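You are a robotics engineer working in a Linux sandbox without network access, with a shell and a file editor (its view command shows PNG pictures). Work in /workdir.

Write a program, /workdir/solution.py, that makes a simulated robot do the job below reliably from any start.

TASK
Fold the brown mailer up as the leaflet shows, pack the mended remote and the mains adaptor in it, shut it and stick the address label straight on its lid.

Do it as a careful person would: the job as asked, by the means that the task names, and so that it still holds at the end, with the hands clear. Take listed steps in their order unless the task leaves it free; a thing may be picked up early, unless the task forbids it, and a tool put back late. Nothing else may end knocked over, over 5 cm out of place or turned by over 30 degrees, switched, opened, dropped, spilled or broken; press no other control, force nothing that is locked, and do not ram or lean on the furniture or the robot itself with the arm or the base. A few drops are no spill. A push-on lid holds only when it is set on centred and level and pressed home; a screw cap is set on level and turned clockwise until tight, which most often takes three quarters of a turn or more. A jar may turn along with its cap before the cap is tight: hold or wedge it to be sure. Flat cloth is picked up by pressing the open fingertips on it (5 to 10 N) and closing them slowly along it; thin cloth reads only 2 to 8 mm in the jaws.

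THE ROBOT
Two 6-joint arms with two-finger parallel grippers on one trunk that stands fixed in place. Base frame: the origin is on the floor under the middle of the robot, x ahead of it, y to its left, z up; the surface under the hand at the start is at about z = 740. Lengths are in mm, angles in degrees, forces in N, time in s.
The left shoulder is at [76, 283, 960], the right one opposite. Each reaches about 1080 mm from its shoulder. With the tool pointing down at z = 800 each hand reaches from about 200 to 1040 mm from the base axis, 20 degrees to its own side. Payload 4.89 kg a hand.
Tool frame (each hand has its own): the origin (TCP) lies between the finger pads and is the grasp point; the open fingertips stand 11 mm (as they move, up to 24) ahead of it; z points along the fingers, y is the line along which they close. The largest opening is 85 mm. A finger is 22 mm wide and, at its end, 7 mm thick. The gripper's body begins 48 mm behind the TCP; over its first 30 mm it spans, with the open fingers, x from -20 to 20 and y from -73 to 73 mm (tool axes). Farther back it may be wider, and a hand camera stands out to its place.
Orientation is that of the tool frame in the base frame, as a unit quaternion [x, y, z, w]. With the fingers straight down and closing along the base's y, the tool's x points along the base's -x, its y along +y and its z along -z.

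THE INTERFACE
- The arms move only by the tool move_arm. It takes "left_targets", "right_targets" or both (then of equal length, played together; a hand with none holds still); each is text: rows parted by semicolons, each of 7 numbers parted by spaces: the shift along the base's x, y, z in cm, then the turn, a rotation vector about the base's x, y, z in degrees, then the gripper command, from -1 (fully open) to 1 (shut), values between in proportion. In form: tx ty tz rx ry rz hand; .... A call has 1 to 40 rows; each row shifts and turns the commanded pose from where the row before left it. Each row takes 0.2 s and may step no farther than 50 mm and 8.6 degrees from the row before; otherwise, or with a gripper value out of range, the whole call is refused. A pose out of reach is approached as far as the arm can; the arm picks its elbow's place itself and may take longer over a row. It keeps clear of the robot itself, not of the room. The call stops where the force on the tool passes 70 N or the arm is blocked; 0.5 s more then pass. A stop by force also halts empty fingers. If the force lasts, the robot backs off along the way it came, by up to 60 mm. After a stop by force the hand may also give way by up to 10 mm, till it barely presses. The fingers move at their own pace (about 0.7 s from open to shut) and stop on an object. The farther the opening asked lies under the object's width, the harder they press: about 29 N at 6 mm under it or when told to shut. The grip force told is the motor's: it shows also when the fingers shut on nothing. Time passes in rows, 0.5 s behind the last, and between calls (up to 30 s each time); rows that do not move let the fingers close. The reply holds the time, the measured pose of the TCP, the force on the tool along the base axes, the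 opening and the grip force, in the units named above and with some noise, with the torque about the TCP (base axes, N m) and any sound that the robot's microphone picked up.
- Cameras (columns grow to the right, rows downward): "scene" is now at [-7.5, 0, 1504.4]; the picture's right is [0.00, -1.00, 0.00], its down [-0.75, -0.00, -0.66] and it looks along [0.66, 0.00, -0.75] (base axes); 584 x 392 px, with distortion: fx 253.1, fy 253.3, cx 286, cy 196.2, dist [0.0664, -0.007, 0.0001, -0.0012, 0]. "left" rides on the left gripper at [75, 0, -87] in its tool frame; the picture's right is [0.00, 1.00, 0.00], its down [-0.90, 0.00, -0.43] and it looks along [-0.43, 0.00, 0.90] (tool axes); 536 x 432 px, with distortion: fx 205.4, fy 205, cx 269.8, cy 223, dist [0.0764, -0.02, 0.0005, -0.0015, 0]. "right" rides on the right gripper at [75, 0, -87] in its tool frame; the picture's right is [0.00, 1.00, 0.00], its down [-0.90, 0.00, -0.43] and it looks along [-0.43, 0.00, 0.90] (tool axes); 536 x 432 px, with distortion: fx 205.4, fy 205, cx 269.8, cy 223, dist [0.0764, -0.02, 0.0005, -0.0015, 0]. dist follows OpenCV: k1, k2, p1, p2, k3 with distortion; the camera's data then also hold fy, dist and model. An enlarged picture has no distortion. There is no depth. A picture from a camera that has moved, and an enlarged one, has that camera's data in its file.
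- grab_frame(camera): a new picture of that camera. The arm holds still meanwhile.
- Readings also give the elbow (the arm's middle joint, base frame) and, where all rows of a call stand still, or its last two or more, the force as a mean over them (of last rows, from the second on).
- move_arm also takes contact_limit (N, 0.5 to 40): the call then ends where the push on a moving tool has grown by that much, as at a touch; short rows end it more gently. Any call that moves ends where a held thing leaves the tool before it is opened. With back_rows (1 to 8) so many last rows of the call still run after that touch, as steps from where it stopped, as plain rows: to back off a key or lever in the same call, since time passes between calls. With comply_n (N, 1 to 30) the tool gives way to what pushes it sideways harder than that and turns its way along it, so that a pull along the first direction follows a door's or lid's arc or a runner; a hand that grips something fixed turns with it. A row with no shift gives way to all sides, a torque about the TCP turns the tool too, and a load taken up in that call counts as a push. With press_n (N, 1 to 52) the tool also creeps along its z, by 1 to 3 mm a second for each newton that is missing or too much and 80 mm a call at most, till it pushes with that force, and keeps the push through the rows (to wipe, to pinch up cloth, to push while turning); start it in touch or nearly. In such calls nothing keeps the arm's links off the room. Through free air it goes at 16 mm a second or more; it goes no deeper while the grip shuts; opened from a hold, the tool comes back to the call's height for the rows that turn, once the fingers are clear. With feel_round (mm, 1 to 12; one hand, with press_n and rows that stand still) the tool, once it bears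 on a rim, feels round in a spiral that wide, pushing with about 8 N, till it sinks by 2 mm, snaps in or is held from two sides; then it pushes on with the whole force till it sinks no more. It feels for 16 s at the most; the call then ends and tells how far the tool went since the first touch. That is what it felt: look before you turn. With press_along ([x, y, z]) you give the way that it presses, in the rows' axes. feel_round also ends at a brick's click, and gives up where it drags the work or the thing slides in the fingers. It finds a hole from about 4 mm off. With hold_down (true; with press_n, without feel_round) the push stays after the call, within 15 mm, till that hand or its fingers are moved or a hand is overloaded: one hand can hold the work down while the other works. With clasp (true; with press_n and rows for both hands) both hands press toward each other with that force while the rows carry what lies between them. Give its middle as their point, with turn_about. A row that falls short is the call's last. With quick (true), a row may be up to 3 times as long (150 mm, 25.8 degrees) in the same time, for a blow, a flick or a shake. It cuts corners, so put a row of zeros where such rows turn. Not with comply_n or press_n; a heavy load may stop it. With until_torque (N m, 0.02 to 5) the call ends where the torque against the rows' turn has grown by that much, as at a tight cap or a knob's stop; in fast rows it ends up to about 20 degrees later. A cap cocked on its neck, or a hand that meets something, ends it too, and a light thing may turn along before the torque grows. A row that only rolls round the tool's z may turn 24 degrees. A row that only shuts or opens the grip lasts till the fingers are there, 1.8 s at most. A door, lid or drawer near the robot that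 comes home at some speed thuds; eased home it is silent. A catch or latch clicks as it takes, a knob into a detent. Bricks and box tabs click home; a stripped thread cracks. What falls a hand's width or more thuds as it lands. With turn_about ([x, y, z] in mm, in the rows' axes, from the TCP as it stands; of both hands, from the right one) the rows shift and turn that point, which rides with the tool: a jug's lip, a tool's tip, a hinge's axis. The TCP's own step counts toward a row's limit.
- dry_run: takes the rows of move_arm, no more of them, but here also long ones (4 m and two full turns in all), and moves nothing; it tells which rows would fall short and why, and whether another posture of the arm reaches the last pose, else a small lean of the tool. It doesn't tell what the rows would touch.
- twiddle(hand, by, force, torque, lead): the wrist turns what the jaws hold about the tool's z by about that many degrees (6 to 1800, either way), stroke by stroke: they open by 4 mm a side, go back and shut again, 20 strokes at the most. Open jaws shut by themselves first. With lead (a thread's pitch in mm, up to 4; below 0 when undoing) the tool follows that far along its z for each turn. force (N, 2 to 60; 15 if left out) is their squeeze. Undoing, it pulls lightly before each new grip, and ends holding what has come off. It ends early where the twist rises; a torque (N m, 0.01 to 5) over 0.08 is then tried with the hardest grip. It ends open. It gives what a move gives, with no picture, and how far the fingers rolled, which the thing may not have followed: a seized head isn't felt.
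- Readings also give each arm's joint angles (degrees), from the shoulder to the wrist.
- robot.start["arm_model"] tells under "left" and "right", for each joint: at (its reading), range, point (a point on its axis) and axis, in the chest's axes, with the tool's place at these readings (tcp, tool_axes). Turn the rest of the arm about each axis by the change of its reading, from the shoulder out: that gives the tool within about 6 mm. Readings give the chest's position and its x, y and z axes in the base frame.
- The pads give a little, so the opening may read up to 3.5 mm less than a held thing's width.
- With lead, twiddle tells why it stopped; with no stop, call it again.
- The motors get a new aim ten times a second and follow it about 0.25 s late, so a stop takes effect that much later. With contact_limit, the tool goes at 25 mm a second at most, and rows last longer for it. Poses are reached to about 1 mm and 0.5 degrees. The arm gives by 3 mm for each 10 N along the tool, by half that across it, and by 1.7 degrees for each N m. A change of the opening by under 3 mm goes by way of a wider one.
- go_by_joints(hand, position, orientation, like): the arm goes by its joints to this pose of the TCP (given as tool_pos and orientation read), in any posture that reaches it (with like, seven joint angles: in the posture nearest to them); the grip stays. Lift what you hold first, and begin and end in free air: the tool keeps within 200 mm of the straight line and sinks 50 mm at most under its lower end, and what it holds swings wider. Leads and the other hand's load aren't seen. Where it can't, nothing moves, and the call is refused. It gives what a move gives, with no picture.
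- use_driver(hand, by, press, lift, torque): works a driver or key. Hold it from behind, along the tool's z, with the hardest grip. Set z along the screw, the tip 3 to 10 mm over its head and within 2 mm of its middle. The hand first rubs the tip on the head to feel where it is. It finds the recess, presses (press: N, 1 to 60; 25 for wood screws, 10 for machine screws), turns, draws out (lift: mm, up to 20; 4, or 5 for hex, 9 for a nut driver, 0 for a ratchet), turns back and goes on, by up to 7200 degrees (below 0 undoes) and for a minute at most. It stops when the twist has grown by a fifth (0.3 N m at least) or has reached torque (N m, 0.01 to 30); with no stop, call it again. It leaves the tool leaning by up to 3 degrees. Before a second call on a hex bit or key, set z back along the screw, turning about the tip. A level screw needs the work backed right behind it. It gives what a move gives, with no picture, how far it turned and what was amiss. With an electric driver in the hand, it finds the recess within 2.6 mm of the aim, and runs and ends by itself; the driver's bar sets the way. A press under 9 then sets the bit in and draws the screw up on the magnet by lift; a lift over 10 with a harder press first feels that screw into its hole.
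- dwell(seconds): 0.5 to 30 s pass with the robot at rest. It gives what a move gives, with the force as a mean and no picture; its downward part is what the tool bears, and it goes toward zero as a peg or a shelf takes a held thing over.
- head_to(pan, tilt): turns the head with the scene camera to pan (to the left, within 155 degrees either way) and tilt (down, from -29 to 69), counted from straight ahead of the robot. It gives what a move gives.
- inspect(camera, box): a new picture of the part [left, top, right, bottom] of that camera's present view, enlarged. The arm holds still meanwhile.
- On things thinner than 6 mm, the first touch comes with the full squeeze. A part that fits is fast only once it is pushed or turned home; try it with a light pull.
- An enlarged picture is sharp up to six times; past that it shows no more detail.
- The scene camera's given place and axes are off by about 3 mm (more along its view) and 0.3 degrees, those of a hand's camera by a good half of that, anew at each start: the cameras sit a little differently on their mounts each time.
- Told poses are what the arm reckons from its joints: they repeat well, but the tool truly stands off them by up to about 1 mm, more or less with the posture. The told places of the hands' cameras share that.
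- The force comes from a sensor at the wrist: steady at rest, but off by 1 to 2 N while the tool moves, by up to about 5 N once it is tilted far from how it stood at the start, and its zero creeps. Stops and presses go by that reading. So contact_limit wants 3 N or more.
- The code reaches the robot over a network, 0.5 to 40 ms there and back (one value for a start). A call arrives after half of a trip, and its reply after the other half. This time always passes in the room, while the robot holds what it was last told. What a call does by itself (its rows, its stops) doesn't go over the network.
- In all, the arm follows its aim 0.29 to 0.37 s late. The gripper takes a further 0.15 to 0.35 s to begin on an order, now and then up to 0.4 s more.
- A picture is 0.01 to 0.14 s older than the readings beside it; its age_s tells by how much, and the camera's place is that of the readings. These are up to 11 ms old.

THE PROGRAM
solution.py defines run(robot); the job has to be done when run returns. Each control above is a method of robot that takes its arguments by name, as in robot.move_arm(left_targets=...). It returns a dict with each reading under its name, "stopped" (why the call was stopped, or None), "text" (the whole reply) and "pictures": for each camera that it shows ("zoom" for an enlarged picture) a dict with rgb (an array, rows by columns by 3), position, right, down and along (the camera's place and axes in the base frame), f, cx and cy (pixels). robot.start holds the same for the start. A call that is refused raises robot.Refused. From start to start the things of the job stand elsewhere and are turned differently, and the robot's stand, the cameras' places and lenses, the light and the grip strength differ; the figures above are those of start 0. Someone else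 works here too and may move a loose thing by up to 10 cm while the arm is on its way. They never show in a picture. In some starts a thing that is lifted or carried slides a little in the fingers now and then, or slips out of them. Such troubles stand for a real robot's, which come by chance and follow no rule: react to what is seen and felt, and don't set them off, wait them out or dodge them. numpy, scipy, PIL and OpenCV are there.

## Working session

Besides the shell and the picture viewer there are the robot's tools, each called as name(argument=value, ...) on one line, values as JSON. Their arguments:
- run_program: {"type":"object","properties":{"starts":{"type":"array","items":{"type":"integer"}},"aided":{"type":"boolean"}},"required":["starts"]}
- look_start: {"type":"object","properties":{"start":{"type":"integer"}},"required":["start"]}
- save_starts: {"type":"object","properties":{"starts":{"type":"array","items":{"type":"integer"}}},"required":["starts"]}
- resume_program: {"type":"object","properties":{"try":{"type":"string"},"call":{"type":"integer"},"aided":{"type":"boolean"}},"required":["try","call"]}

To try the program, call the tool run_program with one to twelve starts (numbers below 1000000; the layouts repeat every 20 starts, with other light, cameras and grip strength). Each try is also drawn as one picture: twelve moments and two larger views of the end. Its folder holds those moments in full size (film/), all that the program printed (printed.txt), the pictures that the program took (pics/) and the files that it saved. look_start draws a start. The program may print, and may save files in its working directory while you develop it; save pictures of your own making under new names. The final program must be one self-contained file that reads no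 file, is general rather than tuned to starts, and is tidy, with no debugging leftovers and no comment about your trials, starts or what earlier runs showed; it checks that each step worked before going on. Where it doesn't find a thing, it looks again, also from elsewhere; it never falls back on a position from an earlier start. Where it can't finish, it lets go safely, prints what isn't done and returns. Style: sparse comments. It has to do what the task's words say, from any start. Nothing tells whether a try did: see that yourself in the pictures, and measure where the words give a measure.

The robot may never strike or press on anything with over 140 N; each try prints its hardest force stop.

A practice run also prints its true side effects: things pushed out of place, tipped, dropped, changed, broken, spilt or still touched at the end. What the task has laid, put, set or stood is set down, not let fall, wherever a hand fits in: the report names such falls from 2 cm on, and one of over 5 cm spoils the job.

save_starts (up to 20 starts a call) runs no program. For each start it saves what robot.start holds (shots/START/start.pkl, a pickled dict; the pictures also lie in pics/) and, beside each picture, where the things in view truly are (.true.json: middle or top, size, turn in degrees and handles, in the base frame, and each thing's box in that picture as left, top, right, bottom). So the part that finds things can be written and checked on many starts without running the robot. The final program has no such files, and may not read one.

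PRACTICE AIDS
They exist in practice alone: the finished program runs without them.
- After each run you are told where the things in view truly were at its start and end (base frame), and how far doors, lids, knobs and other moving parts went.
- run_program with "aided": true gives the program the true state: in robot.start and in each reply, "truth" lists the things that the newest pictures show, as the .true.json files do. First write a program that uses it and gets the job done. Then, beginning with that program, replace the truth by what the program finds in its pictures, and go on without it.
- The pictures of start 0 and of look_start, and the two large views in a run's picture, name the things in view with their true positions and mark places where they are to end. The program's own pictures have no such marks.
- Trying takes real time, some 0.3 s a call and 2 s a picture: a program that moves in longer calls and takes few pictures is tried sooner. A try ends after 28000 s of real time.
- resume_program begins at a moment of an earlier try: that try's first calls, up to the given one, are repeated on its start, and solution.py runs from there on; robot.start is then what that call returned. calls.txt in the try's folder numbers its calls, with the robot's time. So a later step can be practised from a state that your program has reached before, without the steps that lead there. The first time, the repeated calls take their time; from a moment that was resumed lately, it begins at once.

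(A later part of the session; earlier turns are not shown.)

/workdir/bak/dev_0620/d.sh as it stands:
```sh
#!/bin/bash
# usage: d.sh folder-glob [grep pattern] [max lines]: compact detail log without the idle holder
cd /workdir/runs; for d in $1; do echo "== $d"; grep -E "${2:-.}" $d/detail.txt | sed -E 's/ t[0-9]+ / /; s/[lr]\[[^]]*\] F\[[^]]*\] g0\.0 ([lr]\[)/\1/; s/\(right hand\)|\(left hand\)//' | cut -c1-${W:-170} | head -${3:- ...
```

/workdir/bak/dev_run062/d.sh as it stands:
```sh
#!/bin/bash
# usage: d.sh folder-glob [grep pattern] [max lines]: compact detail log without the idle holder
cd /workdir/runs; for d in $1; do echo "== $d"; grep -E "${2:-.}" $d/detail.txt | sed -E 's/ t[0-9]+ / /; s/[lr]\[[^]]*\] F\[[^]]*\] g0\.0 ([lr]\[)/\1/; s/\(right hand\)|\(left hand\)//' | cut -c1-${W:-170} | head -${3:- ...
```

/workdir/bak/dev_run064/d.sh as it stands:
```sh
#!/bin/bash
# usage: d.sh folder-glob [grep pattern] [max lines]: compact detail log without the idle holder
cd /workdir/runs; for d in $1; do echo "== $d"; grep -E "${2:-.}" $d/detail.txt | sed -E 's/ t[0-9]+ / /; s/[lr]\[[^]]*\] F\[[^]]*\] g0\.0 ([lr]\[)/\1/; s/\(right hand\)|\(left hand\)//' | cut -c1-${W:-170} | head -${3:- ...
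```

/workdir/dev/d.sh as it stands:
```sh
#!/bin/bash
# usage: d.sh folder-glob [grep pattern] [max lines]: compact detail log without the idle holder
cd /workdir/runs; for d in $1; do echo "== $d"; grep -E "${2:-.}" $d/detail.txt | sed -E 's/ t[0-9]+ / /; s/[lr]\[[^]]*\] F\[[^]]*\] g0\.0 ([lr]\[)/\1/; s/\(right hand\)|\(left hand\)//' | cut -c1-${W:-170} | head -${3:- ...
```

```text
truly, at the end (base frame, mm): brown mailer middle [528.0, 69.0, 741.0], turned -76.0 degrees; address label middle [537.0, 49.0, 806.0], turned -77.0 degrees; brown mailer left wall top middle [505.0, 163.0, 807.0], turned to 86.3 degrees (shut 90.0, open 0.0); brown mailer right wall top middle [551.0, -26.0, 807.0], turned to 85.1 degrees (shut 90.0, open 0.0); brown mailer lid middle [529.0, 69.0, 804.0], turned to 91.2 degrees (shut 90.0, open 0.0); brown mailer left front ear middle [471.0, 155.0, 775.0], turned to 89.5 degrees (shut 90.0, open 0.0); brown mailer left inner wall middle [506.0, 160.0, 775.0], turned to 93.0 degrees (shut 90.0, open 0.0); brown mailer left outer wall middle [504.0, 167.0, 774.0], turned to 89.6 degrees (shut 90.0, open 0.0); brown mailer right lid wing middle [550.0, -18.0, 780.0], turned to 89.7 degrees (shut 90.0, open 0.0); brown mailer right inner wall middle [550.0, -23.0, 775.0], turned to 94.3 degrees (shut 90.0, open 0.0); brown mailer right outer wall middle [552.0, -30.0, 774.0], turned to 89.6 degrees (shut 90.0, open 0.0); brown mailer front wall middle [468.0, 54.0, 774.0], turned to 85.2 degrees (shut 90.0, open 0.0); brown mailer tuck flap middle [473.0, 55.0, 773.0], turned to 88.3 degrees (shut 90.0, open 0.0); brown mailer back wall middle [585.0, 82.0, 774.0], turned to 91.1 degrees (shut 90.0, open 0.0); brown mailer right front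 ear middle [517.0, -35.0, 775.0], turned to 89.5 degrees (shut 90.0, open 0.0); label feeder middle [889.0, -152.0, 777.0], turned -24.0 degrees
truly, parts that move: brown mailer right front ear turns from 90 (shut) to 0 (open) degrees: -0 at the start, -23.8 to 150.7 on the way, 89.5 at the end; brown mailer left lid wing turns from 90 (shut) to 0 (open) degrees: 0 at the start, 0 to 160.3 on the way, 94 at the end; brown mailer left back ear turns from 90 (shut) to 0 (open) degrees: 0 at the start, -59.3 to 150.6 on the way, 89.5 at the end; brown mailer right wall top turns from 90 (shut) to 0 (open) degrees: 0 at the start, 0 to 90.7 on the way, 85.1 at the end; brown mailer right outer wall turns from 90 (shut) to 0 (open) degrees: -0 at the start, -0 to 90.2 on the way, 89.6 at the end; brown mailer right inner wall turns from 90 (shut) to 0 (open) degrees: 0 at the start, 0 to 110.3 on the way, 94.3 at the end; brown mailer front wall turns from 90 (shut) to 0 (open) degrees: 0 at the start, 0 to 145.1 on the way, 85.2 at the end; brown mailer left inner wall turns from 90 (shut) to 0 (open) degrees: 0 at the start, -0.1 to 110.7 on the way, 93 at the end

start 47: the program ran to its end; ended at 1204 s after 598 calls; force stops 0; side effects: none; picture: runs/068_start47/film.png
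truly, at the start (base frame, mm): brown mailer middle [525.0, 72.0, 741.0], turned -73.0 degrees; mended remote middle [320.0, 217.0, 748.0], turned -74.0 degrees; brown mailer inside top [529.0, 73.0, 743.0], turned -73.0 degrees; mains adaptor middle [587.0, 349.0, 751.0], turned -79.0 degrees; address label middle [752.0, -268.0, 815.0], turned -44.0 degrees; brown mailer right wall top middle [574.0, -91.0, 741.0], turned to 0.0 degrees (shut 90.0, open 0.0); brown mailer right outer wall middle [563.0, -56.0, 741.0], turned to -0.0 degrees (shut 90.0, open 0.0); brown mailer right inner wall middle [584.0, -124.0, 741.0], turned to 0.0 degrees (shut 90.0, open 0.0); brown mailer right front ear middle [474.0, -73.0, 741.0], turned to -0.0 degrees (shut 90.0, open 0.0); brown mailer right back ear middle [647.0, -21.0, 741.0], turned to 0.0 degrees (shut 90.0, open 0.0); brown mailer front wall middle [438.0, 45.0, 741.0], turned to 0.0 degrees (shut 90.0, open 0.0); brown mailer back wall middle [613.0, 98.0, 741.0], turned to -0.0 degrees (shut 90.0, open 0.0); brown mailer right lid wing middle [732.0, 15.0, 741.0], turned to 0.0 degrees (shut 90.0, open 0.0); label feeder middle [778.0, -241.0, 777.0], turned -44.0 degrees; brown mailer left lid wing middle [667.0, 233.0, 741.0], turned to 0.0 degrees (shut 90.0, open 0.0); brown mailer left inner wall middle [466.0, 268.0, 741.0], turned to 0.0 degrees (shut 90.0, open 0.0)
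truly, at the end (base frame, mm): address label middle [561.0, 39.0, 806.0], turned -102.0 degrees; brown mailer left wall top middle [587.0, 154.0, 807.0], turned to 89.7 degrees (shut 90.0, open 0.0); brown mailer lid middle [567.0, 59.0, 804.0], turned to 91.1 degrees (shut 90.0, open 0.0); brown mailer left front ear middle [552.0, 162.0, 775.0], turned to 89.5 degrees (shut 90.0, open 0.0); brown mailer front wall middle [506.0, 72.0, 774.0], turned to 85.8 degrees (shut 90.0, open 0.0); brown mailer tuck flap middle [511.0, 71.0, 773.0], turned to 88.4 degrees (shut 90.0, open 0.0); brown mailer left inner wall middle [586.0, 151.0, 775.0], turned to 89.7 degrees (shut 90.0, open 0.0); brown mailer right wall top middle [546.0, -37.0, 807.0], turned to 84.2 degrees (shut 90.0, open 0.0); brown mailer left outer wall middle [587.0, 158.0, 774.0], turned to 89.6 degrees (shut 90.0, open 0.0); brown mailer back wall middle [623.0, 47.0, 774.0], turned to 91.2 degrees (shut 90.0, open 0.0); brown mailer right lid wing middle [548.0, -29.0, 780.0], turned to 90.0 degrees (shut 90.0, open 0.0); brown mailer right inner wall middle [547.0, -33.0, 775.0], turned to 95.2 degrees (shut 90.0, open 0.0); brown mailer right outer wall middle [545.0, -40.0, 774.0], turned to 89.6 degrees (shut 90.0, open 0.0); brown mailer right front ear middle [512.0, -29.0, 775.0], turned to 89.5 degrees (shut 90.0, open 0.0); label feeder middle [778.0, -241.0, 777.0], turned -44.0 degrees; leaflet middle [1092.0, -24.0, 882.0], turned -44.0 degrees
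truly, parts that move: brown mailer right wall top turns from 90 (shut) to 0 (open) degrees: 0 at the start, -0.1 to 90.1 on the way, 84.2 at the end; brown mailer right outer wall turns from 90 (shut) to 0 (open) degrees: -0 at the start, -0 to 90.5 on the way, 89.6 at the end; brown mailer right inner wall turns from 90 (shut) to 0 (open) degrees: 0 at the start, -0.1 to 110.3 on the way, 95.2 at the end; brown mailer right front ear turns from 90 (shut) to 0 (open) degrees: -0 at the start, -18.1 to 150.4 on the way, 89.5 at the end; brown mailer right back ear turns from 90 (shut) to 0 (open) degrees: 0 at the start, -63.8 to 150.1 on the way, 89.5 at the end; brown mailer front wall turns from 90 (shut) to 0 (open) degrees: 0 at the start, 0 to 143 on the way, 85.8 at the end; brown mailer back wall turns from 90 (shut) to 0 (open) degrees: -0 at the start, -0.1 to 156.7 on the way, 91.2 at the end; brown mailer right lid wing turns from 90 (shut) to 0 (open) degrees: 0 at the start, 0 to 159.8 on the way, 90 at the end

start 49: the program ran to its end; ended at 174 s after 87 calls; force stops 1, the hardest at 70 N; side effects: none; picture: runs/068_start49/film.png
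truly, at the start (base frame, mm): brown mailer middle [434.0, -466.0, 741.0], turned -73.0 degrees; mended remote middle [278.0, -122.0, 748.0], turned 44.0 degrees; brown mailer inside top [438.0, -465.0, 743.0], turned -73.0 degrees; mains adaptor middle [435.0, -133.0, 751.0], turned 104.0 degrees; address label middle [450.0, -798.0, 815.0], turned -75.0 degrees; brown mailer right back ear middle [557.0, -557.0, 741.0], turned to 0.0 degrees (shut 90.0, open 0.0); brown mailer right outer wall middle [474.0, -594.0, 741.0], turned to -0.0 degrees (shut 90.0, open 0.0); brown mailer right wall top middle [485.0, -628.0, 741.0], turned to 0.0 degrees (shut 90.0, open 0.0); brown mailer right inner wall middle [495.0, -661.0, 741.0], turned to 0.0 degrees (shut 90.0, open 0.0); brown mailer right lid wing middle [642.0, -520.0, 741.0], turned to 0.0 degrees (shut 90.0, open 0.0); brown mailer back wall middle [522.0, -439.0, 741.0], turned to -0.0 degrees (shut 90.0, open 0.0); brown mailer right front ear middle [385.0, -611.0, 741.0], turned to -0.0 degrees (shut 90.0, open 0.0); label feeder middle [485.0, -789.0, 777.0], turned -75.0 degrees; brown mailer lid middle [608.0, -412.0, 741.0], turned to -0.0 degrees (shut 90.0, open 0.0); brown mailer front wall middle [347.0, -493.0, 741.0], turned to 0.0 degrees (shut 90.0, open 0.0); brown mailer left inner wall middle [373.0, -271.0, 741.0], turned to 0.0 degrees (shut 90.0, open 0.0)
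truly, at the end (base frame, mm): brown mailer middle [396.0, -471.0, 742.0], turned -67.0 degrees; mended remote middle [272.0, -138.0, 748.0], turned -45.0 degrees; brown mailer inside top [400.0, -470.0, 743.0], turned -67.0 degrees; mains adaptor middle [257.0, -678.0, 751.0], turned -75.0 degrees; address label middle [450.0, -798.0, 815.0], turned -75.0 degrees; brown mailer left inner wall middle [316.0, -283.0, 741.0], turned to 0.0 degrees (shut 90.0, open 0.0); brown mailer front wall middle [312.0, -507.0, 742.0], turned to 0.0 degrees (shut 90.0, open 0.0); brown mailer left wall top middle [330.0, -315.0, 742.0], turned to -0.0 degrees (shut 90.0, open 0.0); brown mailer left outer wall middle [344.0, -348.0, 742.0], turned to 0.0 degrees (shut 90.0, open 0.0); brown mailer left front ear middle [265.0, -393.0, 742.0], turned to 0.1 degrees (shut 90.0, open 0.0); brown mailer right front ear middle [362.0, -620.0, 742.0], turned to 0.1 degrees (shut 90.0, open 0.0); brown mailer left back ear middle [431.0, -322.0, 742.0], turned to 0.0 degrees (shut 90.0, open 0.0); brown mailer right outer wall middle [449.0, -594.0, 742.0], turned to 0.0 degrees (shut 90.0, open 0.0); brown mailer right wall top middle [463.0, -627.0, 742.0], turned to 0.0 degrees (shut 90.0, open 0.0); brown mailer back wall middle [481.0, -435.0, 742.0], turned to -0.0 degrees (shut 90.0, open 0.0); brown mailer right inner wall middle [477.0, -659.0, 742.0], turned to 0.0 degrees (shut 90.0, open 0.0)
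truly, parts that move: brown mailer right back ear turns from 90 (shut) to 0 (open) degrees: 0 at the start, 0 to 0 on the way, 0 at the end; brown mailer right outer wall turns from 90 (shut) to 0 (open) degrees: -0 at the start, -0 to -0 on the way, 0 at the end; brown mailer right wall top turns from 90 (shut) to 0 (open) degrees: 0 at the start, 0 to 0 on the way, 0 at the end; brown mailer right inner wall turns from 90 (shut) to 0 (open) degrees: 0 at the start, 0 to 0 on the way, 0 at the end; brown mailer right lid wing turns from 90 (shut) to 0 (open) degrees: 0 at the start, 0 to 0 on the way, 0 at the end; brown mailer back wall turns from 90 (shut) to 0 (open) degrees: -0 at the start, -0 to -0 on the way, -0 at the end; brown mailer right front ear turns from 90 (shut) to 0 (open) degrees: -0 at the start, -0 to 0.1 on the way, 0.1 at the end; brown mailer lid turns from 90 (shut) to 0 (open) degrees: -0 at the start, -0 to -0 on the way, -0 at the end

start 52: the program ran to its end; ended at 1293 s after 661 calls; force stops 0; side effects: none; picture: runs/068_start52/film.png
truly, at the start (base frame, mm): brown mailer middle [386.0, -367.0, 741.0], turned -58.0 degrees; mended remote middle [326.0, -78.0, 748.0], turned -120.0 degrees; brown mailer inside top [389.0, -365.0, 743.0], turned -58.0 degrees; mains adaptor middle [548.0, -78.0, 751.0], turned 77.0 degrees; address label middle [438.0, -739.0, 815.0], turned -87.0 degrees; label feeder middle [475.0, -737.0, 777.0], turned -87.0 degrees; leaflet middle [652.0, -758.0, 882.0], turned -87.0 degrees; brown mailer right inner wall middle [495.0, -540.0, 741.0], turned to 0.0 degrees (shut 90.0, open 0.0); brown mailer right wall top middle [476.0, -510.0, 741.0], turned to 0.0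 degrees (shut 90.0, open 0.0); brown mailer left lid wing middle [479.0, -174.0, 741.0], turned to 0.0 degrees (shut 90.0, open 0.0); brown mailer right outer wall middle [457.0, -480.0, 741.0], turned to -0.0 degrees (shut 90.0, open 0.0); brown mailer right front ear middle [375.0, -520.0, 741.0], turned to -0.0 degrees (shut 90.0, open 0.0); brown mailer tuck flap middle [612.0, -224.0, 741.0], turned to -0.0 degrees (shut 90.0, open 0.0); brown mailer right back ear middle [528.0, -424.0, 741.0], turned to 0.0 degrees (shut 90.0, open 0.0); brown mailer lid middle [539.0, -270.0, 741.0], turned to -0.0 degrees (shut 90.0, open 0.0); brown mailer left back ear middle [396.0, -214.0, 741.0], turned to 0.0 degrees (shut 90.0, open 0.0)
truly, at the end (base frame, mm): address label middle [444.0, -238.0, 806.0], turned -152.0 degrees; brown mailer left wall top middle [545.0, -182.0, 807.0], turned to 87.0 degrees (shut 90.0, open 0.0); brown mailer lid middle [460.0, -230.0, 804.0], turned to 91.3 degrees (shut 90.0, open 0.0); brown mailer left front ear middle [528.0, -151.0, 774.0], turned to 89.5 degrees (shut 90.0, open 0.0); brown mailer front wall middle [430.0, -176.0, 774.0], turned to 86.1 degrees (shut 90.0, open 0.0); brown mailer tuck flap middle [432.0, -180.0, 773.0], turned to 88.3 degrees (shut 90.0, open 0.0); brown mailer left inner wall middle [541.0, -184.0, 775.0], turned to 92.4 degrees (shut 90.0, open 0.0); brown mailer right wall top middle [374.0, -277.0, 807.0], turned to 86.2 degrees (shut 90.0, open 0.0); brown mailer left outer wall middle [548.0, -180.0, 774.0], turned to 89.6 degrees (shut 90.0, open 0.0); brown mailer back wall middle [488.0, -281.0, 774.0], turned to 91.1 degrees (shut 90.0, open 0.0); brown mailer right lid wing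 middle [382.0, -274.0, 780.0], turned to 90.3 degrees (shut 90.0, open 0.0); brown mailer right inner wall middle [377.0, -275.0, 775.0], turned to 93.2 degrees (shut 90.0, open 0.0); brown mailer right outer wall middle [371.0, -279.0, 774.0], turned to 89.6 degrees (shut 90.0, open 0.0); brown mailer right front ear middle [357.0, -247.0, 774.0], turned to 89.5 degrees (shut 90.0, open 0.0); label feeder middle [475.0, -737.0, 777.0], turned -87.0 degrees
truly, parts that move: brown mailer right inner wall turns from 90 (shut) to 0 (open) degrees: 0 at the start, 0 to 104.9 on the way, 93.2 at the end; brown mailer right wall top turns from 90 (shut) to 0 (open) degrees: 0 at the start, -0.3 to 93.3 on the way, 86.2 at the end; brown mailer left lid wing turns from 90 (shut) to 0 (open) degrees: 0 at the start, 0 to 160.7 on the way, 94.2 at the end; brown mailer right outer wall turns from 90 (shut) to 0 (open) degrees: -0 at the start, -0 to 90.3 on the way, 89.6 at the end; brown mailer right front ear turns from 90 (shut) to 0 (open) degrees: -0 at the start, -22.7 to 150.4 on the way, 89.5 at the end; brown mailer tuck flap turns from 90 (shut) to 0 (open) degrees: -0 at the start, -0 to 102.4 on the way, 88.3 at the end; brown mailer right back ear turns from 90 (shut) to 0 (open) degrees: 0 at the start, -64.5 to 150.3 on the way, 89.5 at the end; brown mailer lid turns from 90 (shut) to 0 (open) degrees: -0 at the start, -109.8 to 91.3 on the way, 91.3 at the end

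start 53: the program ran to its end; ended at 1010 s after 516 calls; force stops 0; side effects: none; picture: runs/068_start53/film.png
truly, at the start (base frame, mm): brown mailer middle [363.0, -378.0, 741.0], turned -59.0 degrees; mended remote middle [424.0, -71.0, 748.0], turned -133.0 degrees; brown mailer inside top [367.0, -375.0, 743.0], turned -59.0 degrees; mains adaptor middle [621.0, -112.0, 751.0], turned 135.0 degrees; address label middle [431.0, -730.0, 815.0], turned -55.0 degrees; brown mailer right front ear middle [350.0, -530.0, 741.0], turned to -0.0 degrees (shut 90.0, open 0.0); brown mailer right outer wall middle [432.0, -492.0, 741.0], turned to -0.0 degrees (shut 90.0, open 0.0); brown mailer right wall top middle [451.0, -522.0, 741.0], turned to 0.0 degrees (shut 90.0, open 0.0); brown mailer right inner wall middle [469.0, -553.0, 741.0], turned to 0.0 degrees (shut 90.0, open 0.0); brown mailer front wall middle [285.0, -425.0, 741.0], turned to 0.0 degrees (shut 90.0, open 0.0); brown mailer right back ear middle [504.0, -437.0, 741.0], turned to 0.0 degrees (shut 90.0, open 0.0); brown mailer left lid wing middle [460.0, -186.0, 741.0], turned to 0.0 degrees (shut 90.0, open 0.0); label feeder middle [461.0, -709.0, 777.0], turned -55.0 degrees; brown mailer back wall middle [442.0, -330.0, 741.0], turned to -0.0 degrees (shut 90.0, open 0.0); brown mailer tuck flap middle [592.0, -239.0, 741.0], turned to -0.0 degrees (shut 90.0, open 0.0); brown mailer right lid wing middle [578.0, -381.0, 741.0], turned to 0.0 degrees (shut 90.0, open 0.0)
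truly, at the end (base frame, mm): brown mailer middle [419.0, -263.0, 741.0], turned -130.0 degrees; mended remote middle [294.0, -650.0, 748.0], turned 180.0 degrees; brown mailer inside top [423.0, -266.0, 743.0], turned -130.0 degrees; mains adaptor middle [653.0, -470.0, 751.0], turned -30.0 degrees; address label middle [431.0, -730.0, 815.0], turned -55.0 degrees; brown mailer right lid wing middle [449.0, -404.0, 848.0], turned to 89.8 degrees (shut 90.0, open 0.0); brown mailer right wall top middle [357.0, -339.0, 807.0], turned to 85.4 degrees (shut 90.0, open 0.0); brown mailer lid middle [512.0, -340.0, 825.0], turned to -64.6 degrees (shut 90.0, open 0.0); brown mailer tuck flap middle [561.0, -380.0, 872.0], turned to 52.1 degrees (shut 90.0, open 0.0); brown mailer left lid wing middle [562.0, -267.0, 848.0], turned to 93.9 degrees (shut 90.0, open 0.0); brown mailer right inner wall middle [360.0, -336.0, 775.0], turned to 93.9 degrees (shut 90.0, open 0.0); brown mailer right outer wall middle [355.0, -341.0, 774.0], turned to 89.5 degrees (shut 90.0, open 0.0); brown mailer right back ear middle [385.0, -362.0, 775.0], turned to 89.5 degrees (shut 90.0, open 0.0); brown mailer right front ear middle [330.0, -316.0, 774.0], turned to 89.5 degrees (shut 90.0, open 0.0); brown mailer left front ear middle [448.0, -127.0, 772.0], turned to -7.9 degrees (shut 90.0, open 0.0); brown mailer front wall middle [372.0, -224.0, 774.0], turned to 86.3 degrees (shut 90.0, open 0.0)
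truly, parts that move: brown mailer right front ear turns from 90 (shut) to 0 (open) degrees: -0 at the start, -20.5 to 149.6 on the way, 89.5 at the end; brown mailer right outer wall turns from 90 (shut) to 0 (open) degrees: -0 at the start, -0 to 90.3 on the way, 89.5 at the end; brown mailer right wall top turns from 90 (shut) to 0 (open) degrees: 0 at the start, -0.4 to 90.4 on the way, 85.4 at the end; brown mailer right inner wall turns from 90 (shut) to 0 (open) degrees: 0 at the start, 0 to 110.9 on the way, 93.9 at the end; brown mailer front wall turns from 90 (shut) to 0 (open) degrees: 0 at the start, 0 to 143.8 on the way, 86.3 at the end; brown mailer right back ear turns from 90 (shut) to 0 (open) degrees: 0 at the start, -61.6 to 150.2 on the way, 89.5 at the end; brown mailer left lid wing turns from 90 (shut) to 0 (open) degrees: 0 at the start, 0 to 160 on the way, 93.9 at the end; brown mailer back wall turns from 90 (shut) to 0 (open) degrees: -0 at the start, -0.1 to 156 on the way, 84 at the end

start 55: the program ran to its end; ended at 1263 s after 668 calls; force stops 1, the hardest at 70 N; side effects: none; picture: runs/068_start55/film.png
truly, at the start (base frame, mm): brown mailer middle [643.0, -144.0, 741.0], turned -46.0 degrees; mended remote middle [427.0, 112.0, 748.0], turned -20.0 degrees; brown mailer inside top [646.0, -141.0, 743.0], turned -46.0 degrees; mains adaptor middle [676.0, 231.0, 751.0], turned -2.0 degrees; address label middle [879.0, -406.0, 815.0], turned -14.0 degrees; brown mailer front wall middle [578.0, -207.0, 741.0], turned to 0.0 degrees (shut 90.0, open 0.0); brown mailer right front ear middle [664.0, -295.0, 741.0], turned to -0.0 degrees (shut 90.0, open 0.0); brown mailer right outer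 wall middle [736.0, -240.0, 741.0], turned to -0.0 degrees (shut 90.0, open 0.0); brown mailer left front ear middle [492.0, -117.0, 741.0], turned to -0.0 degrees (shut 90.0, open 0.0); brown mailer right wall top middle [761.0, -266.0, 741.0], turned to 0.0 degrees (shut 90.0, open 0.0); brown mailer right inner wall middle [785.0, -291.0, 741.0], turned to 0.0 degrees (shut 90.0, open 0.0); brown mailer left outer wall middle [551.0, -48.0, 741.0], turned to -0.0 degrees (shut 90.0, open 0.0); brown mailer left lid wing middle [695.0, 64.0, 741.0], turned to 0.0 degrees (shut 90.0, open 0.0); brown mailer back wall middle [709.0, -80.0, 741.0], turned to -0.0 degrees (shut 90.0, open 0.0); brown mailer right back ear middle [794.0, -170.0, 741.0], turned to 0.0 degrees (shut 90.0, open 0.0); brown mailer left wall top middle [526.0, -22.0, 741.0], turned to 0.0 degrees (shut 90.0, open 0.0)
truly, at the end (base frame, mm): brown mailer middle [568.0, -34.0, 741.0], turned -74.0 degrees; address label middle [576.0, -51.0, 806.0], turned -74.0 degrees; brown mailer left wall top middle [541.0, 60.0, 807.0], turned to 84.7 degrees (shut 90.0, open 0.0); brown mailer right wall top middle [595.0, -128.0, 807.0], turned to 80.9 degrees (shut 90.0, open 0.0); brown mailer lid middle [571.0, -34.0, 804.0], turned to 93.5 degrees (shut 90.0, open 0.0); brown mailer left front ear middle [507.0, 50.0, 775.0], turned to 89.5 degrees (shut 90.0, open 0.0); brown mailer left inner wall middle [542.0, 56.0, 775.0], turned to 94.7 degrees (shut 90.0, open 0.0); brown mailer left outer wall middle [540.0, 63.0, 774.0], turned to 89.6 degrees (shut 90.0, open 0.0); brown mailer right lid wing middle [596.0, -119.0, 780.0], turned to 90.0 degrees (shut 90.0, open 0.0); brown mailer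 right inner wall middle [594.0, -125.0, 776.0], turned to 98.4 degrees (shut 90.0, open 0.0); brown mailer right outer wall middle [596.0, -131.0, 774.0], turned to 89.6 degrees (shut 90.0, open 0.0); brown mailer back wall middle [626.0, -18.0, 774.0], turned to 88.8 degrees (shut 90.0, open 0.0); brown mailer tuck flap middle [515.0, -50.0, 773.0], turned to 85.7 degrees (shut 90.0, open 0.0); brown mailer front wall middle [509.0, -52.0, 774.0], turned to 84.4 degrees (shut 90.0, open 0.0); brown mailer right front ear middle [561.0, -138.0, 775.0], turned to 89.5 degrees (shut 90.0, open 0.0); label feeder middle [888.0, -370.0, 777.0], turned -14.0 degrees
truly, parts that move: brown mailer front wall turns from 90 (shut) to 0 (open) degrees: 0 at the start, 0 to 140.3 on the way, 84.4 at the end; brown mailer right front ear turns from 90 (shut) to 0 (open) degrees: -0 at the start, -11.1 to 150.3 on the way, 89.5 at the end; brown mailer right outer wall turns from 90 (shut) to 0 (open) degrees: -0 at the start, -0 to 90.2 on the way, 89.6 at the end; brown mailer left front ear turns from 90 (shut) to 0 (open) degrees: -0 at the start, -11.1 to 149.8 on the way, 89.5 at the end; brown mailer right wall top turns from 90 (shut) to 0 (open) degrees: 0 at the start, -0.1 to 81.9 on the way, 80.9 at the end; brown mailer right inner wall turns from 90 (shut) to 0 (open) degrees: 0 at the start, -0.1 to 111.3 on the way, 98.4 at the end; brown mailer left outer wall turns from 90 (shut) to 0 (open) degrees: -0 at the start, -0.1 to 90.4 on the way, 89.6 at the end; brown mailer left lid wing turns from 90 (shut) to 0 (open) degrees: 0 at the start, 0 to 159.3 on the way, 93.1 at the end

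start 59: the program ran to its end; ended at 1113 s after 561 calls; force stops 0; side effects: none; picture: runs/068_start59/film.png
truly, at the start (base frame, mm): brown mailer middle [674.0, 80.0, 741.0], turned -69.0 degrees; mended remote middle [411.0, 173.0, 748.0], turned 131.0 degrees; brown mailer inside top [677.0, 81.0, 743.0], turned -69.0 degrees; mains adaptor middle [545.0, -74.0, 751.0], turned 165.0 degrees; address label middle [940.0, -190.0, 815.0], turned -37.0 degrees; brown mailer left inner wall middle [599.0, 271.0, 741.0], turned to 0.0 degrees (shut 90.0, open 0.0); brown mailer left wall top middle [612.0, 238.0, 741.0], turned to 0.0 degrees (shut 90.0, open 0.0); brown mailer left outer wall middle [625.0, 204.0, 741.0], turned to -0.0 degrees (shut 90.0, open 0.0); brown mailer left back ear middle [713.0, 228.0, 741.0], turned to 0.0 degrees (shut 90.0, open 0.0); brown mailer left front ear middle [545.0, 162.0, 741.0], turned to -0.0 degrees (shut 90.0, open 0.0); brown mailer left lid wing middle [802.0, 252.0, 741.0], turned to 0.0 degrees (shut 90.0, open 0.0); brown mailer right inner wall middle [748.0, -111.0, 741.0], turned to 0.0 degrees (shut 90.0, open 0.0); brown mailer right wall top middle [735.0, -78.0, 741.0], turned to 0.0 degrees (shut 90.0, open 0.0); brown mailer right front ear middle [635.0, -68.0, 741.0], turned to -0.0 degrees (shut 90.0, open 0.0); brown mailer back wall middle [759.0, 113.0, 741.0], turned to -0.0 degrees (shut 90.0, open 0.0); brown mailer right outer wall middle [722.0, -44.0, 741.0], turned to -0.0 degrees (shut 90.0, open 0.0)
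truly, at the end (base frame, mm): address label middle [557.0, 49.0, 806.0], turned -96.0 degrees; brown mailer left wall top middle [566.0, 164.0, 807.0], turned to 85.8 degrees (shut 90.0, open 0.0); brown mailer lid middle [556.0, 67.0, 804.0], turned to 91.5 degrees (shut 90.0, open 0.0); brown mailer left front ear middle [530.0, 168.0, 775.0], turned to 89.5 degrees (shut 90.0, open 0.0); brown mailer right wall top middle [545.0, -30.0, 807.0], turned to 80.4 degrees (shut 90.0, open 0.0); brown mailer left inner wall middle [565.0, 161.0, 775.0], turned to 93.5 degrees (shut 90.0, open 0.0); brown mailer left outer wall middle [566.0, 168.0, 774.0], turned to 89.6 degrees (shut 90.0, open 0.0); brown mailer front wall middle [494.0, 74.0, 774.0], turned to 84.9 degrees (shut 90.0, open 0.0); brown mailer tuck flap middle [499.0, 73.0, 773.0], turned to 88.0 degrees (shut 90.0, open 0.0); brown mailer back wall middle [613.0, 61.0, 774.0], turned to 90.9 degrees (shut 90.0, open 0.0); brown mailer right lid wing middle [546.0, -22.0, 780.0], turned to 89.1 degrees (shut 90.0, open 0.0); brown mailer right inner wall middle [545.0, -26.0, 776.0], turned to 98.8 degrees (shut 90.0, open 0.0); brown mailer right outer wall middle [544.0, -33.0, 774.0], turned to 89.6 degrees (shut 90.0, open 0.0); brown mailer right front ear middle [509.0, -26.0, 775.0], turned to 89.5 degrees (shut 90.0, open 0.0); label feeder middle [962.0, -160.0, 777.0], turned -37.0 degrees
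truly, parts that move: brown mailer left inner wall turns from 90 (shut) to 0 (open) degrees: 0 at the start, -0.1 to 103.9 on the way, 93.5 at the end; brown mailer left wall top turns from 90 (shut) to 0 (open) degrees: 0 at the start, 0 to 94.1 on the way, 85.8 at the end; brown mailer left outer wall turns from 90 (shut) to 0 (open) degrees: -0 at the start, -0.1 to 89.9 on the way, 89.6 at the end; brown mailer left back ear turns from 90 (shut) to 0 (open) degrees: 0 at the start, -48.2 to 150.5 on the way, 89.5 at the end; brown mailer left front ear turns from 90 (shut) to 0 (open) degrees: -0 at the start, -22.7 to 150.1 on the way, 89.5 at the end; brown mailer left lid wing turns from 90 (shut) to 0 (open) degrees: 0 at the start, 0 to 160.4 on the way, 93.9 at the end; brown mailer right inner wall turns from 90 (shut) to 0 (open) degrees: 0 at the start, -0.1 to 110.7 on the way, 98.8 at the end; brown mailer right wall top turns from 90 (shut) to 0 (open) degrees: 0 at the start, 0 to 82.1 on the way, 80.4 at the end
```

```bash
cd /workdir/runs; for d in 068_start*; do echo "== $d"; grep -E 'PRINT|!|Trace|Error' $d/log.txt | cut -c1-190; done
```

```text
== 068_start40
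== 068_start41
 !STOP #61 make_room/drag/drag stopped in row 2 (left hand): the force on the tool passed its limit at 70 N (the readings are from after the 
PRINT #61 Trying again to crease the right wing: a hand ran into something.
== 068_start42
== 068_start43
 !#22 park/park/travel right hand out of reach, approached as far as the : row 24 (row 24: the arm would meet the robot's body; short by 12.0 mm and 8.0 degrees)
 !#23 park/park/travel right hand out of reach, approached as far as the : row 1 (row 1: the arm would meet the robot's body; short by 12.0 mm and 8.0 degrees)
 !STOP #24 check_load/seek/travel stopped in row 21 (left hand): the arm was blocked (arm near the other arm); the commanded pose is now the mea
 !#24 check_load/seek/travel left hand out of reach, approached as far as the a: row 21 (row 21: the arm would meet the other arm; short by 11.0 mm and 0.0 degrees)
 !#24 check_load/seek/travel right hand out of reach, approached as far as the : row 21 (row 21: the arm would meet the other arm; short by 15.0 mm and 6.0 degrees)
PRINT #24 Trying again to crease the right wing: a hand was stopped on its way.
 !#41 park/park/travel right hand out of reach, approached as far as the : row 9 (row 9: the arm would meet the robot's body; short by 4.0 mm and 1.0 degrees)
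 !#42 park/set_down/settle right hand out of reach, approached as far as the : row 1 (row 1: the arm would meet the robot's body; short by 10.0 mm and 0.0 degrees)
 !#43 park/set_down/settle right hand out of reach, approached as far as the : row 1 (row 1: the arm would meet the robot's body; short by 35.0 mm and 5.0 degrees)
 !HEARD #45 set_down/let_go/grip thud
 !STOP #47 park/pick/travel stopped in row 22 (right hand): the force on the tool passed its limit at 70 N (the readings are from after th
PRINT #47 Trying again to crease the right wing: a hand ran into something.
== 068_start44
== 068_start45
== 068_start47
PRINT #460 Trying again to pack the adaptor: the adaptor is not where it was.
== 068_start49
PRINT #21 Trying again to crease the right wing: the remote is not where it was.
 !STOP #75 make_room/drag/drag stopped in row 3 (right hand): the force on the tool passed its limit at 70 N (the readings are from after the
PRINT #75 Trying again to crease the right wing: a hand ran into something.
 !#79 recover/withdraw/rise left hand out of reach, approached as far as the a: row 1 (row 1: the arm would meet the other arm; short by 19.0 mm and 0.0 degrees)
 !#79 recover/withdraw/rise right hand out of reach, approached as far as the : row 1 (row 1: the arm would meet the other arm; short by 10.0 mm and 0.0 degrees)
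 !STOP #80 overview/overview/travel stopped in row 1 (left hand): the arm was blocked (arm near the other arm); the commanded pose is now the meas
 !#80 overview/overview/travel left hand out of reach, approached as far as the a: row 1 (row 1: the arm would meet the other arm; short by 26.0 mm and 1.0 degrees)
 !#80 overview/overview/travel right hand out of reach, approached as far as the : row 1 (row 1: the arm would meet the other arm; short by 26.0 mm and 2.0 degrees)
PRINT #80 Trying again to crease the right wing: a hand was stopped on its way.
 !STOP #81 recover/withdraw/rise stopped in row 1 (left hand): the arm was blocked (arm near the other arm); the commanded pose is now the meas
 !#81 recover/withdraw/rise left hand out of reach, approached as far as the a: row 1 (row 1: the arm would meet the other arm; short by 30.0 mm and 0.0 degrees)
 !#81 recover/withdraw/rise right hand out of reach, approached as far as the : row 1 (row 1: the arm would meet the other arm; short by 26.0 mm and 0.0 degrees)
 !STOP #82 overview/overview/travel stopped in row 1 (left hand): the arm was blocked (arm near the other arm); the commanded pose is now the meas
 !#82 overview/overview/travel left hand out of reach, approached as far as the a: row 1 (row 1: the arm would meet the other arm; short by 26.0 mm and 1.0 degrees)
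 !#82 overview/overview/travel right hand out of reach, approached as far as the : row 1 (row 1: the arm would meet the other arm; short by 29.0 mm and 2.0 degrees)
PRINT #82 Trying again to crease the right wing: a hand was stopped on its way.
 !STOP #83 recover/withdraw/rise stopped in row 1 (left hand): the arm was blocked (arm near the other arm); the commanded pose is now the meas
 !#83 recover/withdraw/rise left hand out of reach, approached as far as the a: row 1 (row 1: the arm would meet the other arm; short by 30.0 mm and 0.0 degrees)
 !#83 recover/withdraw/rise right hand out of reach, approached as far as the : row 1 (row 1: the arm would meet the other arm; short by 26.0 mm and 0.0 degrees)
 !STOP #84 overview/overview/travel stopped in row 1 (left hand): the arm was blocked (arm near the other arm); the commanded pose is now the meas
 !#84 overview/overview/travel left hand out of reach, approached as far as the a: row 1 (row 1: the arm would meet the other arm; short by 26.0 mm and 1.0 degrees)
 !#84 overview/overview/travel right hand out of reach, approached as far as the : row 1 (row 1: the arm would meet the other arm; short by 29.0 mm and 2.0 degrees)
PRINT #84 Trying again to crease the right wing: a hand was stopped on its way.
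 !STOP #85 recover/withdraw/rise stopped in row 1 (left hand): the arm was blocked (arm near the other arm); the commanded pose is now the meas
 !#85 recover/withdraw/rise left hand out of reach, approached as far as the a: row 1 (row 1: the arm would meet the other arm; short by 30.0 mm and 0.0 degrees)
 !#85 recover/withdraw/rise right hand out of reach, approached as far as the : row 1 (row 1: the arm would meet the other arm; short by 26.0 mm and 0.0 degrees)
 !STOP #86 overview/overview/travel stopped in row 1 (left hand): the arm was blocked (arm near the other arm); the commanded pose is now the meas
 !#86 overview/overview/travel left hand out of reach, approached as far as the a: row 1 (row 1: the arm would meet the other arm; short by 26.0 mm and 1.0 degrees)
 !#86 overview/overview/travel right hand out of reach, approached as far as the : row 1 (row 1: the arm would meet the other arm; short by 29.0 mm and 2.0 degrees)
PRINT #86 Trying again to crease the right wing: a hand was stopped on its way.
PRINT #86 Stopped: it did not work in six tries. Not done: crease the right wing, crease the left wing, crease the tuck flap, raise the back wall, raise the front wall, lock the right side, 
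 !STOP #87 give_up/withdraw/rise stopped in row 1 (left hand): the arm was blocked (arm near the other arm); the commanded pose is now the meas
 !#87 give_up/withdraw/rise left hand out of reach, approached as far as the a: row 1 (row 1: the arm would meet the other arm; short by 30.0 mm and 0.0 degrees)
 !#87 give_up/withdraw/rise right hand out of reach, approached as far as the : row 1 (row 1: the arm would meet the other arm; short by 26.0 mm and 0.0 degrees)
== 068_start52
== 068_start53
PRINT #38 Trying again to crease the right wing: the adaptor is not where it was.
 !#427 fold_side/hold right hand out of reach, approached as far as the : row 1 (row 1: the arm would meet the robot's body; short by 5.0 mm and 0.0 degrees)
PRINT #429 Trying again to lock the left side: the finger found no card to hold.
 !#444 fold_side/hold right hand out of reach, approached as far as the : row 1 (row 1: the arm would meet the robot's body; short by 5.0 mm and 0.0 degrees)
PRINT #446 Trying again to lock the left side: the finger found no card to hold.
 !#461 fold_side/hold right hand out of reach, approached as far as the : row 1 (row 1: the arm would meet the robot's body; short by 5.0 mm and 0.0 degrees)
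PRINT #463 Trying again to lock the left side: the finger found no card to hold.
 !#478 fold_side/hold right hand out of reach, approached as far as the : row 1 (row 1: the arm would meet the robot's body; short by 5.0 mm and 0.0 degrees)
 !#479 fold_side/hold/bear right hand out of reach, approached as far as the : row 1 (row 1: the arm would meet the robot's body; short by 3.0 mm and 0.0 degrees)
PRINT #480 Trying again to lock the left side: the finger found no card to hold.
 !#495 fold_side/hold right hand out of reach, approached as far as the : row 2 (row 2: the arm would meet the robot's body; short by 5.0 mm and 0.0 degrees)
 !#496 fold_side/hold/bear right hand out of reach, approached as far as the : row 1 (row 1: the arm would meet the robot's body; short by 3.0 mm and 0.0 degrees)
PRINT #497 Trying again to lock the left side: the finger found no card to hold.
 !#512 fold_side/hold right hand out of reach, approached as far as the : row 1 (row 1: the arm would meet the robot's body; short by 3.0 mm and 0.0 degrees)
PRINT #514 Trying again to lock the left side: the finger found no card to hold.
PRINT #514 Stopped: it did not work in six tries. Not done: lock the left side, pack the remote, pack the adaptor, shut the lid, stick the label on, press the label down.
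== 068_start55
 !STOP #320 raise_front/fold_over stopped in row 5 (right hand): the force on the tool passed its limit at 70 N (the readings are from after the
== 068_start59
```

```bash
cd /workdir/dev; W=200 ./d.sh 068_start49 '^#(6[6-9]|7[0-9]|80) ' 20;  W=200 ./d.sh 068_start41 '^#(5[4-9]|6[0-2]) ' 20; grep -E '^(drag|parked|survey)' ../runs/068_start{49,53,43}/log.txt | cut -c1-150
```

```text
== 068_start49
#66 drag/drag/settle l[-203.1 -0.7 11.2] F[-1 1 -2] g0.0 box[-0.1 -2.1]-0.6 
#67 drag/drag/settle l[-204.6 -0.8 10.9] F[-2 0 -2] g0.0 box[-0.1 -2.1]-0.6 
#68 drag/drag/settle r[-0.6 -91.7 11.2] F[-1 0 0] g0.0 box[-0.1 -2.1]-0.6 
#69 make_room/drag/drag r[-0.6 -91.7 3.8] F[0 0 3] g0.0 box[-0.1 -2.1]-0.6 
#70 make_room/drag/drag r[-0.5 -91.7 3.4] F[-1 0 9] g0.0 box[-0.1 -2.1]-0.6 
#71 make_room/drag/drag r[-0.5 -91.7 3.3] F[-1 -1 10] g0.0 box[-0.1 -2.1]-0.6 
#72 make_room/drag/drag r[0.7 -104.3 3.] F[1 4 11] g0.0 box[-0.6 -10.4]+1.4 
#73 make_room/drag/drag r[0.4 -119. 3.1] F[-1 4 11] g0.0 box[-2.9 -21.1]+2.4 
#74 make_room/drag/drag r[0.2 -132.9 3.2] F[0 5 13] g0.0 box[-5. -31.]+4.4 
#75 make_room/drag/drag r[-0.4 -144.3 4.] F[-5 1 6] g7.7 box[-6.8 -39.9]+5.4 STOP row 3 : the force on the tool passed its limit 
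#76 withdraw/let_go/grip r[-0.3 -144.3 5.4] F[-1 0 2] g28.5 box[-6.8 -39.9]+5.4 
#77 recover/withdraw/let_go r[12. -147.9 47.9] F[0 0 -1] g28.2 box[-6.8 -39.9]+5.4 
#78 recover/withdraw/rise r[11.9 -148. 89.6] F[-1 -1 -1] g28.2 box[-6.8 -39.9]+5.4 
#79 recover/withdraw/rise r[12.1 -147.9 114.] F[-1 -1 -1] g28.2 box[-6.8 -39.9]+5.4 
#80 overview/overview/travel r[11.8 -148.2 113.7] F[-1 -1 0] g24.0 box[-6.8 -39.9]+5.4 STOP row 1 : the arm was blocked (arm near the other 
== 068_start41
#54 make_room/drag/drag r[-0.5 -91.2 3.2] F[0 0 0] g0.0 box[1.7 0.9]-0.2 
#55 make_room/drag/drag r[-0.5 -91.1 2.7] F[0 -2 6] g0.0 box[1.7 0.9]-0.2 
#56 make_room/drag/drag r[-0.4 -91.2 2.4] F[0 -3 9] g0.0 box[1.7 0.9]-0.2 
#57 make_room/drag/drag r[-47.1 -95.2 2.4] F[5 -1 10] g0.0 box[-25.8 -1.2]-2.2 
#58 make_room/drag/drag r[-97.3 -99.5 2.8] F[4 -1 12] g0.0 box[-55.3 -4.2]-5.2 
#59 make_room/drag/drag r[-146.3 -103.8 2.4] F[6 -1 12] g0.0 box[-86.2 -8.8]-7.2 
#60 make_room/drag/drag r[-169.8 -105.9 2.4] F[5 -2 14] g0.0 box[-102.1 -12.5]-10.2 
#61 make_room/drag/drag r[-172.6 -105.4 2.7] F[-1 0 1] g0.0 box[-104.9 -12.8]-11.2 STOP row 2 : the force on the tool passed its limit a 
#62 recover/withdraw/rise r[-171.9 -105.3 89.6] F[0 0 -1] g0.0 box[-104.9 -12.8]-11.2 
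../runs/068_start49/log.txt:survey/survey #9 t9 [-0. -3.2]-1.5>[0.2 -1.6]-0.5 0.98/933
../runs/068_start49/log.txt:survey r[-0.5 0.7]+0.2 a[-0.1 0.2]-0.7 l[0.5 -2.]+0.2 mounts [1. 0.6 0.4 -0. -0. -0.1] [-0.6 0.7 0.6 0. 0.1 -0.3]
../runs/068_start49/log.txt:parked #42 remote [-0. 0.]+0.0
../runs/068_start49/log.txt:parked #61 adaptor [-0. -0.]+0.0
../runs/068_start53/log.txt:survey/survey #9 t10 [5.5 1.5]+1.0>[0.5 -0.3]+0.0 0.98/1002
../runs/068_start53/log.txt:survey r[0.5 1.5]-0.1 a[-0. 0.]+0.1 l[1. 1.2]+0.3 mounts [0.3 1.2 0.8 -0.1 -0.1 0.2] [1.4 2.9 2. -0.2 -0. 0.2]
../runs/068_start53/log.txt:parked #26 remote [-0. -1.]+0.0
../runs/068_start53/log.txt:parked #59 adaptor [-0.4 -1.4]+0.0
../runs/068_start53/log.txt:drag #80 by [-39.8 61.4]-1 left [14.5 -14.2]+1.1
../runs/068_start53/log.txt:drag #200 by [-86.5 193.8]-63 left [152.2 -7.5]+45.8
../runs/068_start53/log.txt:drag #223 by [-100.7 114.4]-46 left [91.1 -3.]+27.4
../runs/068_start53/log.txt:drag #247 by [-79.6 44.4]-27 left [39.8 -3.5]+13.3
../runs/068_start53/log.txt:drag #267 by [-37.4 12.9]-13 left [13.1 -1.]+5.7
../runs/068_start53/log.txt:drag #419 by [123.9 -30.3]-12 left [-0.2 0.3]+0.3
../runs/068_start43/log.txt:survey/survey #9 t9 [2.2 1.6]-1.0>[1.8 -0.]-0.6 0.98/1007
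../runs/068_start43/log.txt:survey r[0.6 -1.7]+0.2 a[-1.7 -2.2]-1.1 l[-0. -2.1]+0.2 mounts [0.8 2.1 0.1 -0.1 0. -0.3] [1.6 2.3 0.8 0. 0.2 -0.]
../runs/068_start43/log.txt:parked #46 remote [31. 268.3]+38.5
../runs/068_start43/log.txt:parked #69 remote [0.9 -2.2]+0.5
../runs/068_start43/log.txt:parked #89 adaptor [-0.5 -1.9]-0.5
../runs/068_start43/log.txt:drag #112 by [44.8 -82.1]+38 left [1.4 46.6]-20.3
../runs/068_start43/log.txt:drag #135 by [15.8 -43.7]+20 left [-4.6 13.5]-7.3
../runs/068_start43/log.txt:drag #253 by [-48.1 132.2]-27 left [50.1 -31.6]+14.0
../runs/068_start43/log.txt:drag #274 by [-41.9 40.9]-14 left [12.3 -4.1]+3.5
../runs/068_start43/log.txt:drag/fix #339 t683 [2.3 -0.5]+0.3>[2.5 -0.8]-0.0 0.79/24
../runs/068_start43/log.txt:drag #359 by [-15.6 62.5]+29 left [-0.8 -1.1]+0.2
../runs/068_start43/log.txt:drag #521 by [-81.8 -90.8]-60 left [0.1 1.1]+0.4
```

```bash
cd /workdir/dev; W=200 ./d.sh 068_start43 '^#(1[89]|2[0-5]|3[89]|4[0-9]) ' 30;  W=200 ./d.sh 068_start53 '^#(42[0-9]) ' 20; sed -n '22,25p;41,47p' ../runs/068_start43/calls.txt | cut -c1-200
```

```text
== 068_start43
#18 park/pick/grip r[-123. -254.2 4.1] F[0 0 2] g42.0 box[1.8 -0.]-0.6 
#19 park/park/pick r[-122.5 -254.5 33.] F[0 0 -3] g42.0 box[1.8 -0.]-0.6 load[76. -0.7 18.2] tilt0 
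#20 park/travel/rise r[-122.6 -254.3 101.1] F[0 1 -1] g31.9 box[1.8 -0.]-0.6 load[56.5 -11.9 114.5] tilt1 
#21 park/park/travel r[-116. -248.7 100.4] F[0 1 -1] g0.0 box[1.8 -0.]-0.6 load[54.8 -25.6 116.6] tilt0 STOP row 3 : the held thing left the tool; the comma 
#22 park/park/travel r[99.8 -84.1 99.8] F[0 0 -1] g0.0 box[1.8 -0.]-0.6 load[-24.3 301.8 116.] tilt0 
#23 park/park/travel r[99.8 -84.2 99.9] F[0 0 -2] g0.0 box[1.8 -0.]-0.6 load[-25. 301.6 116.1] tilt0 
#24 check_load/seek/travel r[-179.7 -300.4 300.6] F[-1 0 -1] g0.0 box[1.8 -0.]-0.6 STOP row 21 : the arm was blocked (arm near the other 
#25 overview/overview/travel r[105.8 115.9 300.7] F[0 0 0] g0.0 box[1.8 -0.]-0.6 
#38 park/pick/grip r[-170.6 -219.7 3.1] F[0 0 -1] g42.0 box[2.1 -0.2]-0.6 
#39 park/park/pick r[-170.2 -219.7 33.7] F[0 0 -2] g42.0 box[2.1 -0.2]-0.6 load[1.2 0.7 17.7] tilt0 
#40 park/travel/rise r[-170.5 -219.6 101.5] F[0 0 -2] g42.0 box[2.1 -0.2]-0.6 load[1.5 0.5 16.5] tilt0 
#41 park/park/travel r[124.2 -57.8 102.] F[0 0 -2] g42.0 box[2.1 -0.2]-0.6 load[1.4 -0.2 16.] tilt0 
#42 park/set_down/settle r[124.3 -57.7 102.1] F[0 0 -2] g42.0 box[2.1 -0.2]-0.6 load[1.6 -0.2 16.1] tilt0 
#43 park/set_down/settle r[124.3 -57.7 102.1] F[0 0 -2] g42.0 box[2.1 -0.2]-0.6 load[1.6 -0.2 16.1] tilt0 
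#44 park/set_down/touch r[124.3 -57.7 102.1] F[0 1 -2] g42.0 box[2.1 -0.2]-0.6 load[1.6 -0.2 16.1] tilt0 
#45 set_down/let_go/grip r[124.3 -57.6 106.1] F[0 1 -2] g62.4 box[2.1 -0.2]-0.6 thud
#46 park/set_down/let_go r[124.2 -57.7 191.2] F[1 0 -2] g62.4 box[2.1 -0.2]-0.6 
#47 park/pick/travel r[-500.6 -31.6 191.1] F[0 0 0] g69.6 box[2.1 -0.2]-0.6 STOP row 22 : the force on the tool passed its limit 
#48 recover/withdraw/rise r[-500.5 -31.3 260.7] F[0 0 -1] g67.6 box[2.1 -0.2]-0.6 
#49 overview/overview/travel r[105.2 116.8 298.6] F[-1 0 -2] g0.0 box[2.1 -0.2]-0.6 
== 068_start53
#420 fold_side/travel r[28.6 -0.1 189.8] F[0 1 0] g0.0 box[-0.6 -1.]-0.3 
#421 fold_side/fix box[-0.6 -1.]-0.3 
#424 fold_side/settle l[-169.6 -60.3 151.7] F[0 0 1] g0.0 box[-1.8 -0.]-0.2 
#425 fold_side/hold/settle r[28.6 -1.2 15.] F[0 0 0] g0.0 box[-1.8 -0.]-0.2 
#426 fold_side/hold/settle r[29.5 0.2 15.1] F[0 0 0] g0.0 box[-1.8 -0.]-0.2 
#427 fold_side/hold r[29.5 0.2 15.2] F[0 0 0] g0.0 box[-1.8 -0.]-0.2 
#428 fold_side/hold/bear r[29.5 0.2 15.2] F[0 0 0] g0.0 box[-1.8 -0.]-0.2 
#429 fold_side/hold/bear r[29.5 0.2 15.2] F[0 1 0] g0.0 box[-1.8 -0.]-0.2 
22 59.3 s move_arm
23 60.2 s move_arm
24 64.9 s move_arm
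25 69.4 s move_arm
41 109.9 s move_arm
42 110.8 s move_arm
43 111.7 s move_arm
44 114.6 s move_arm
45 116.0 s move_arm
46 117.9 s move_arm
47 124.1 s move_arm
```

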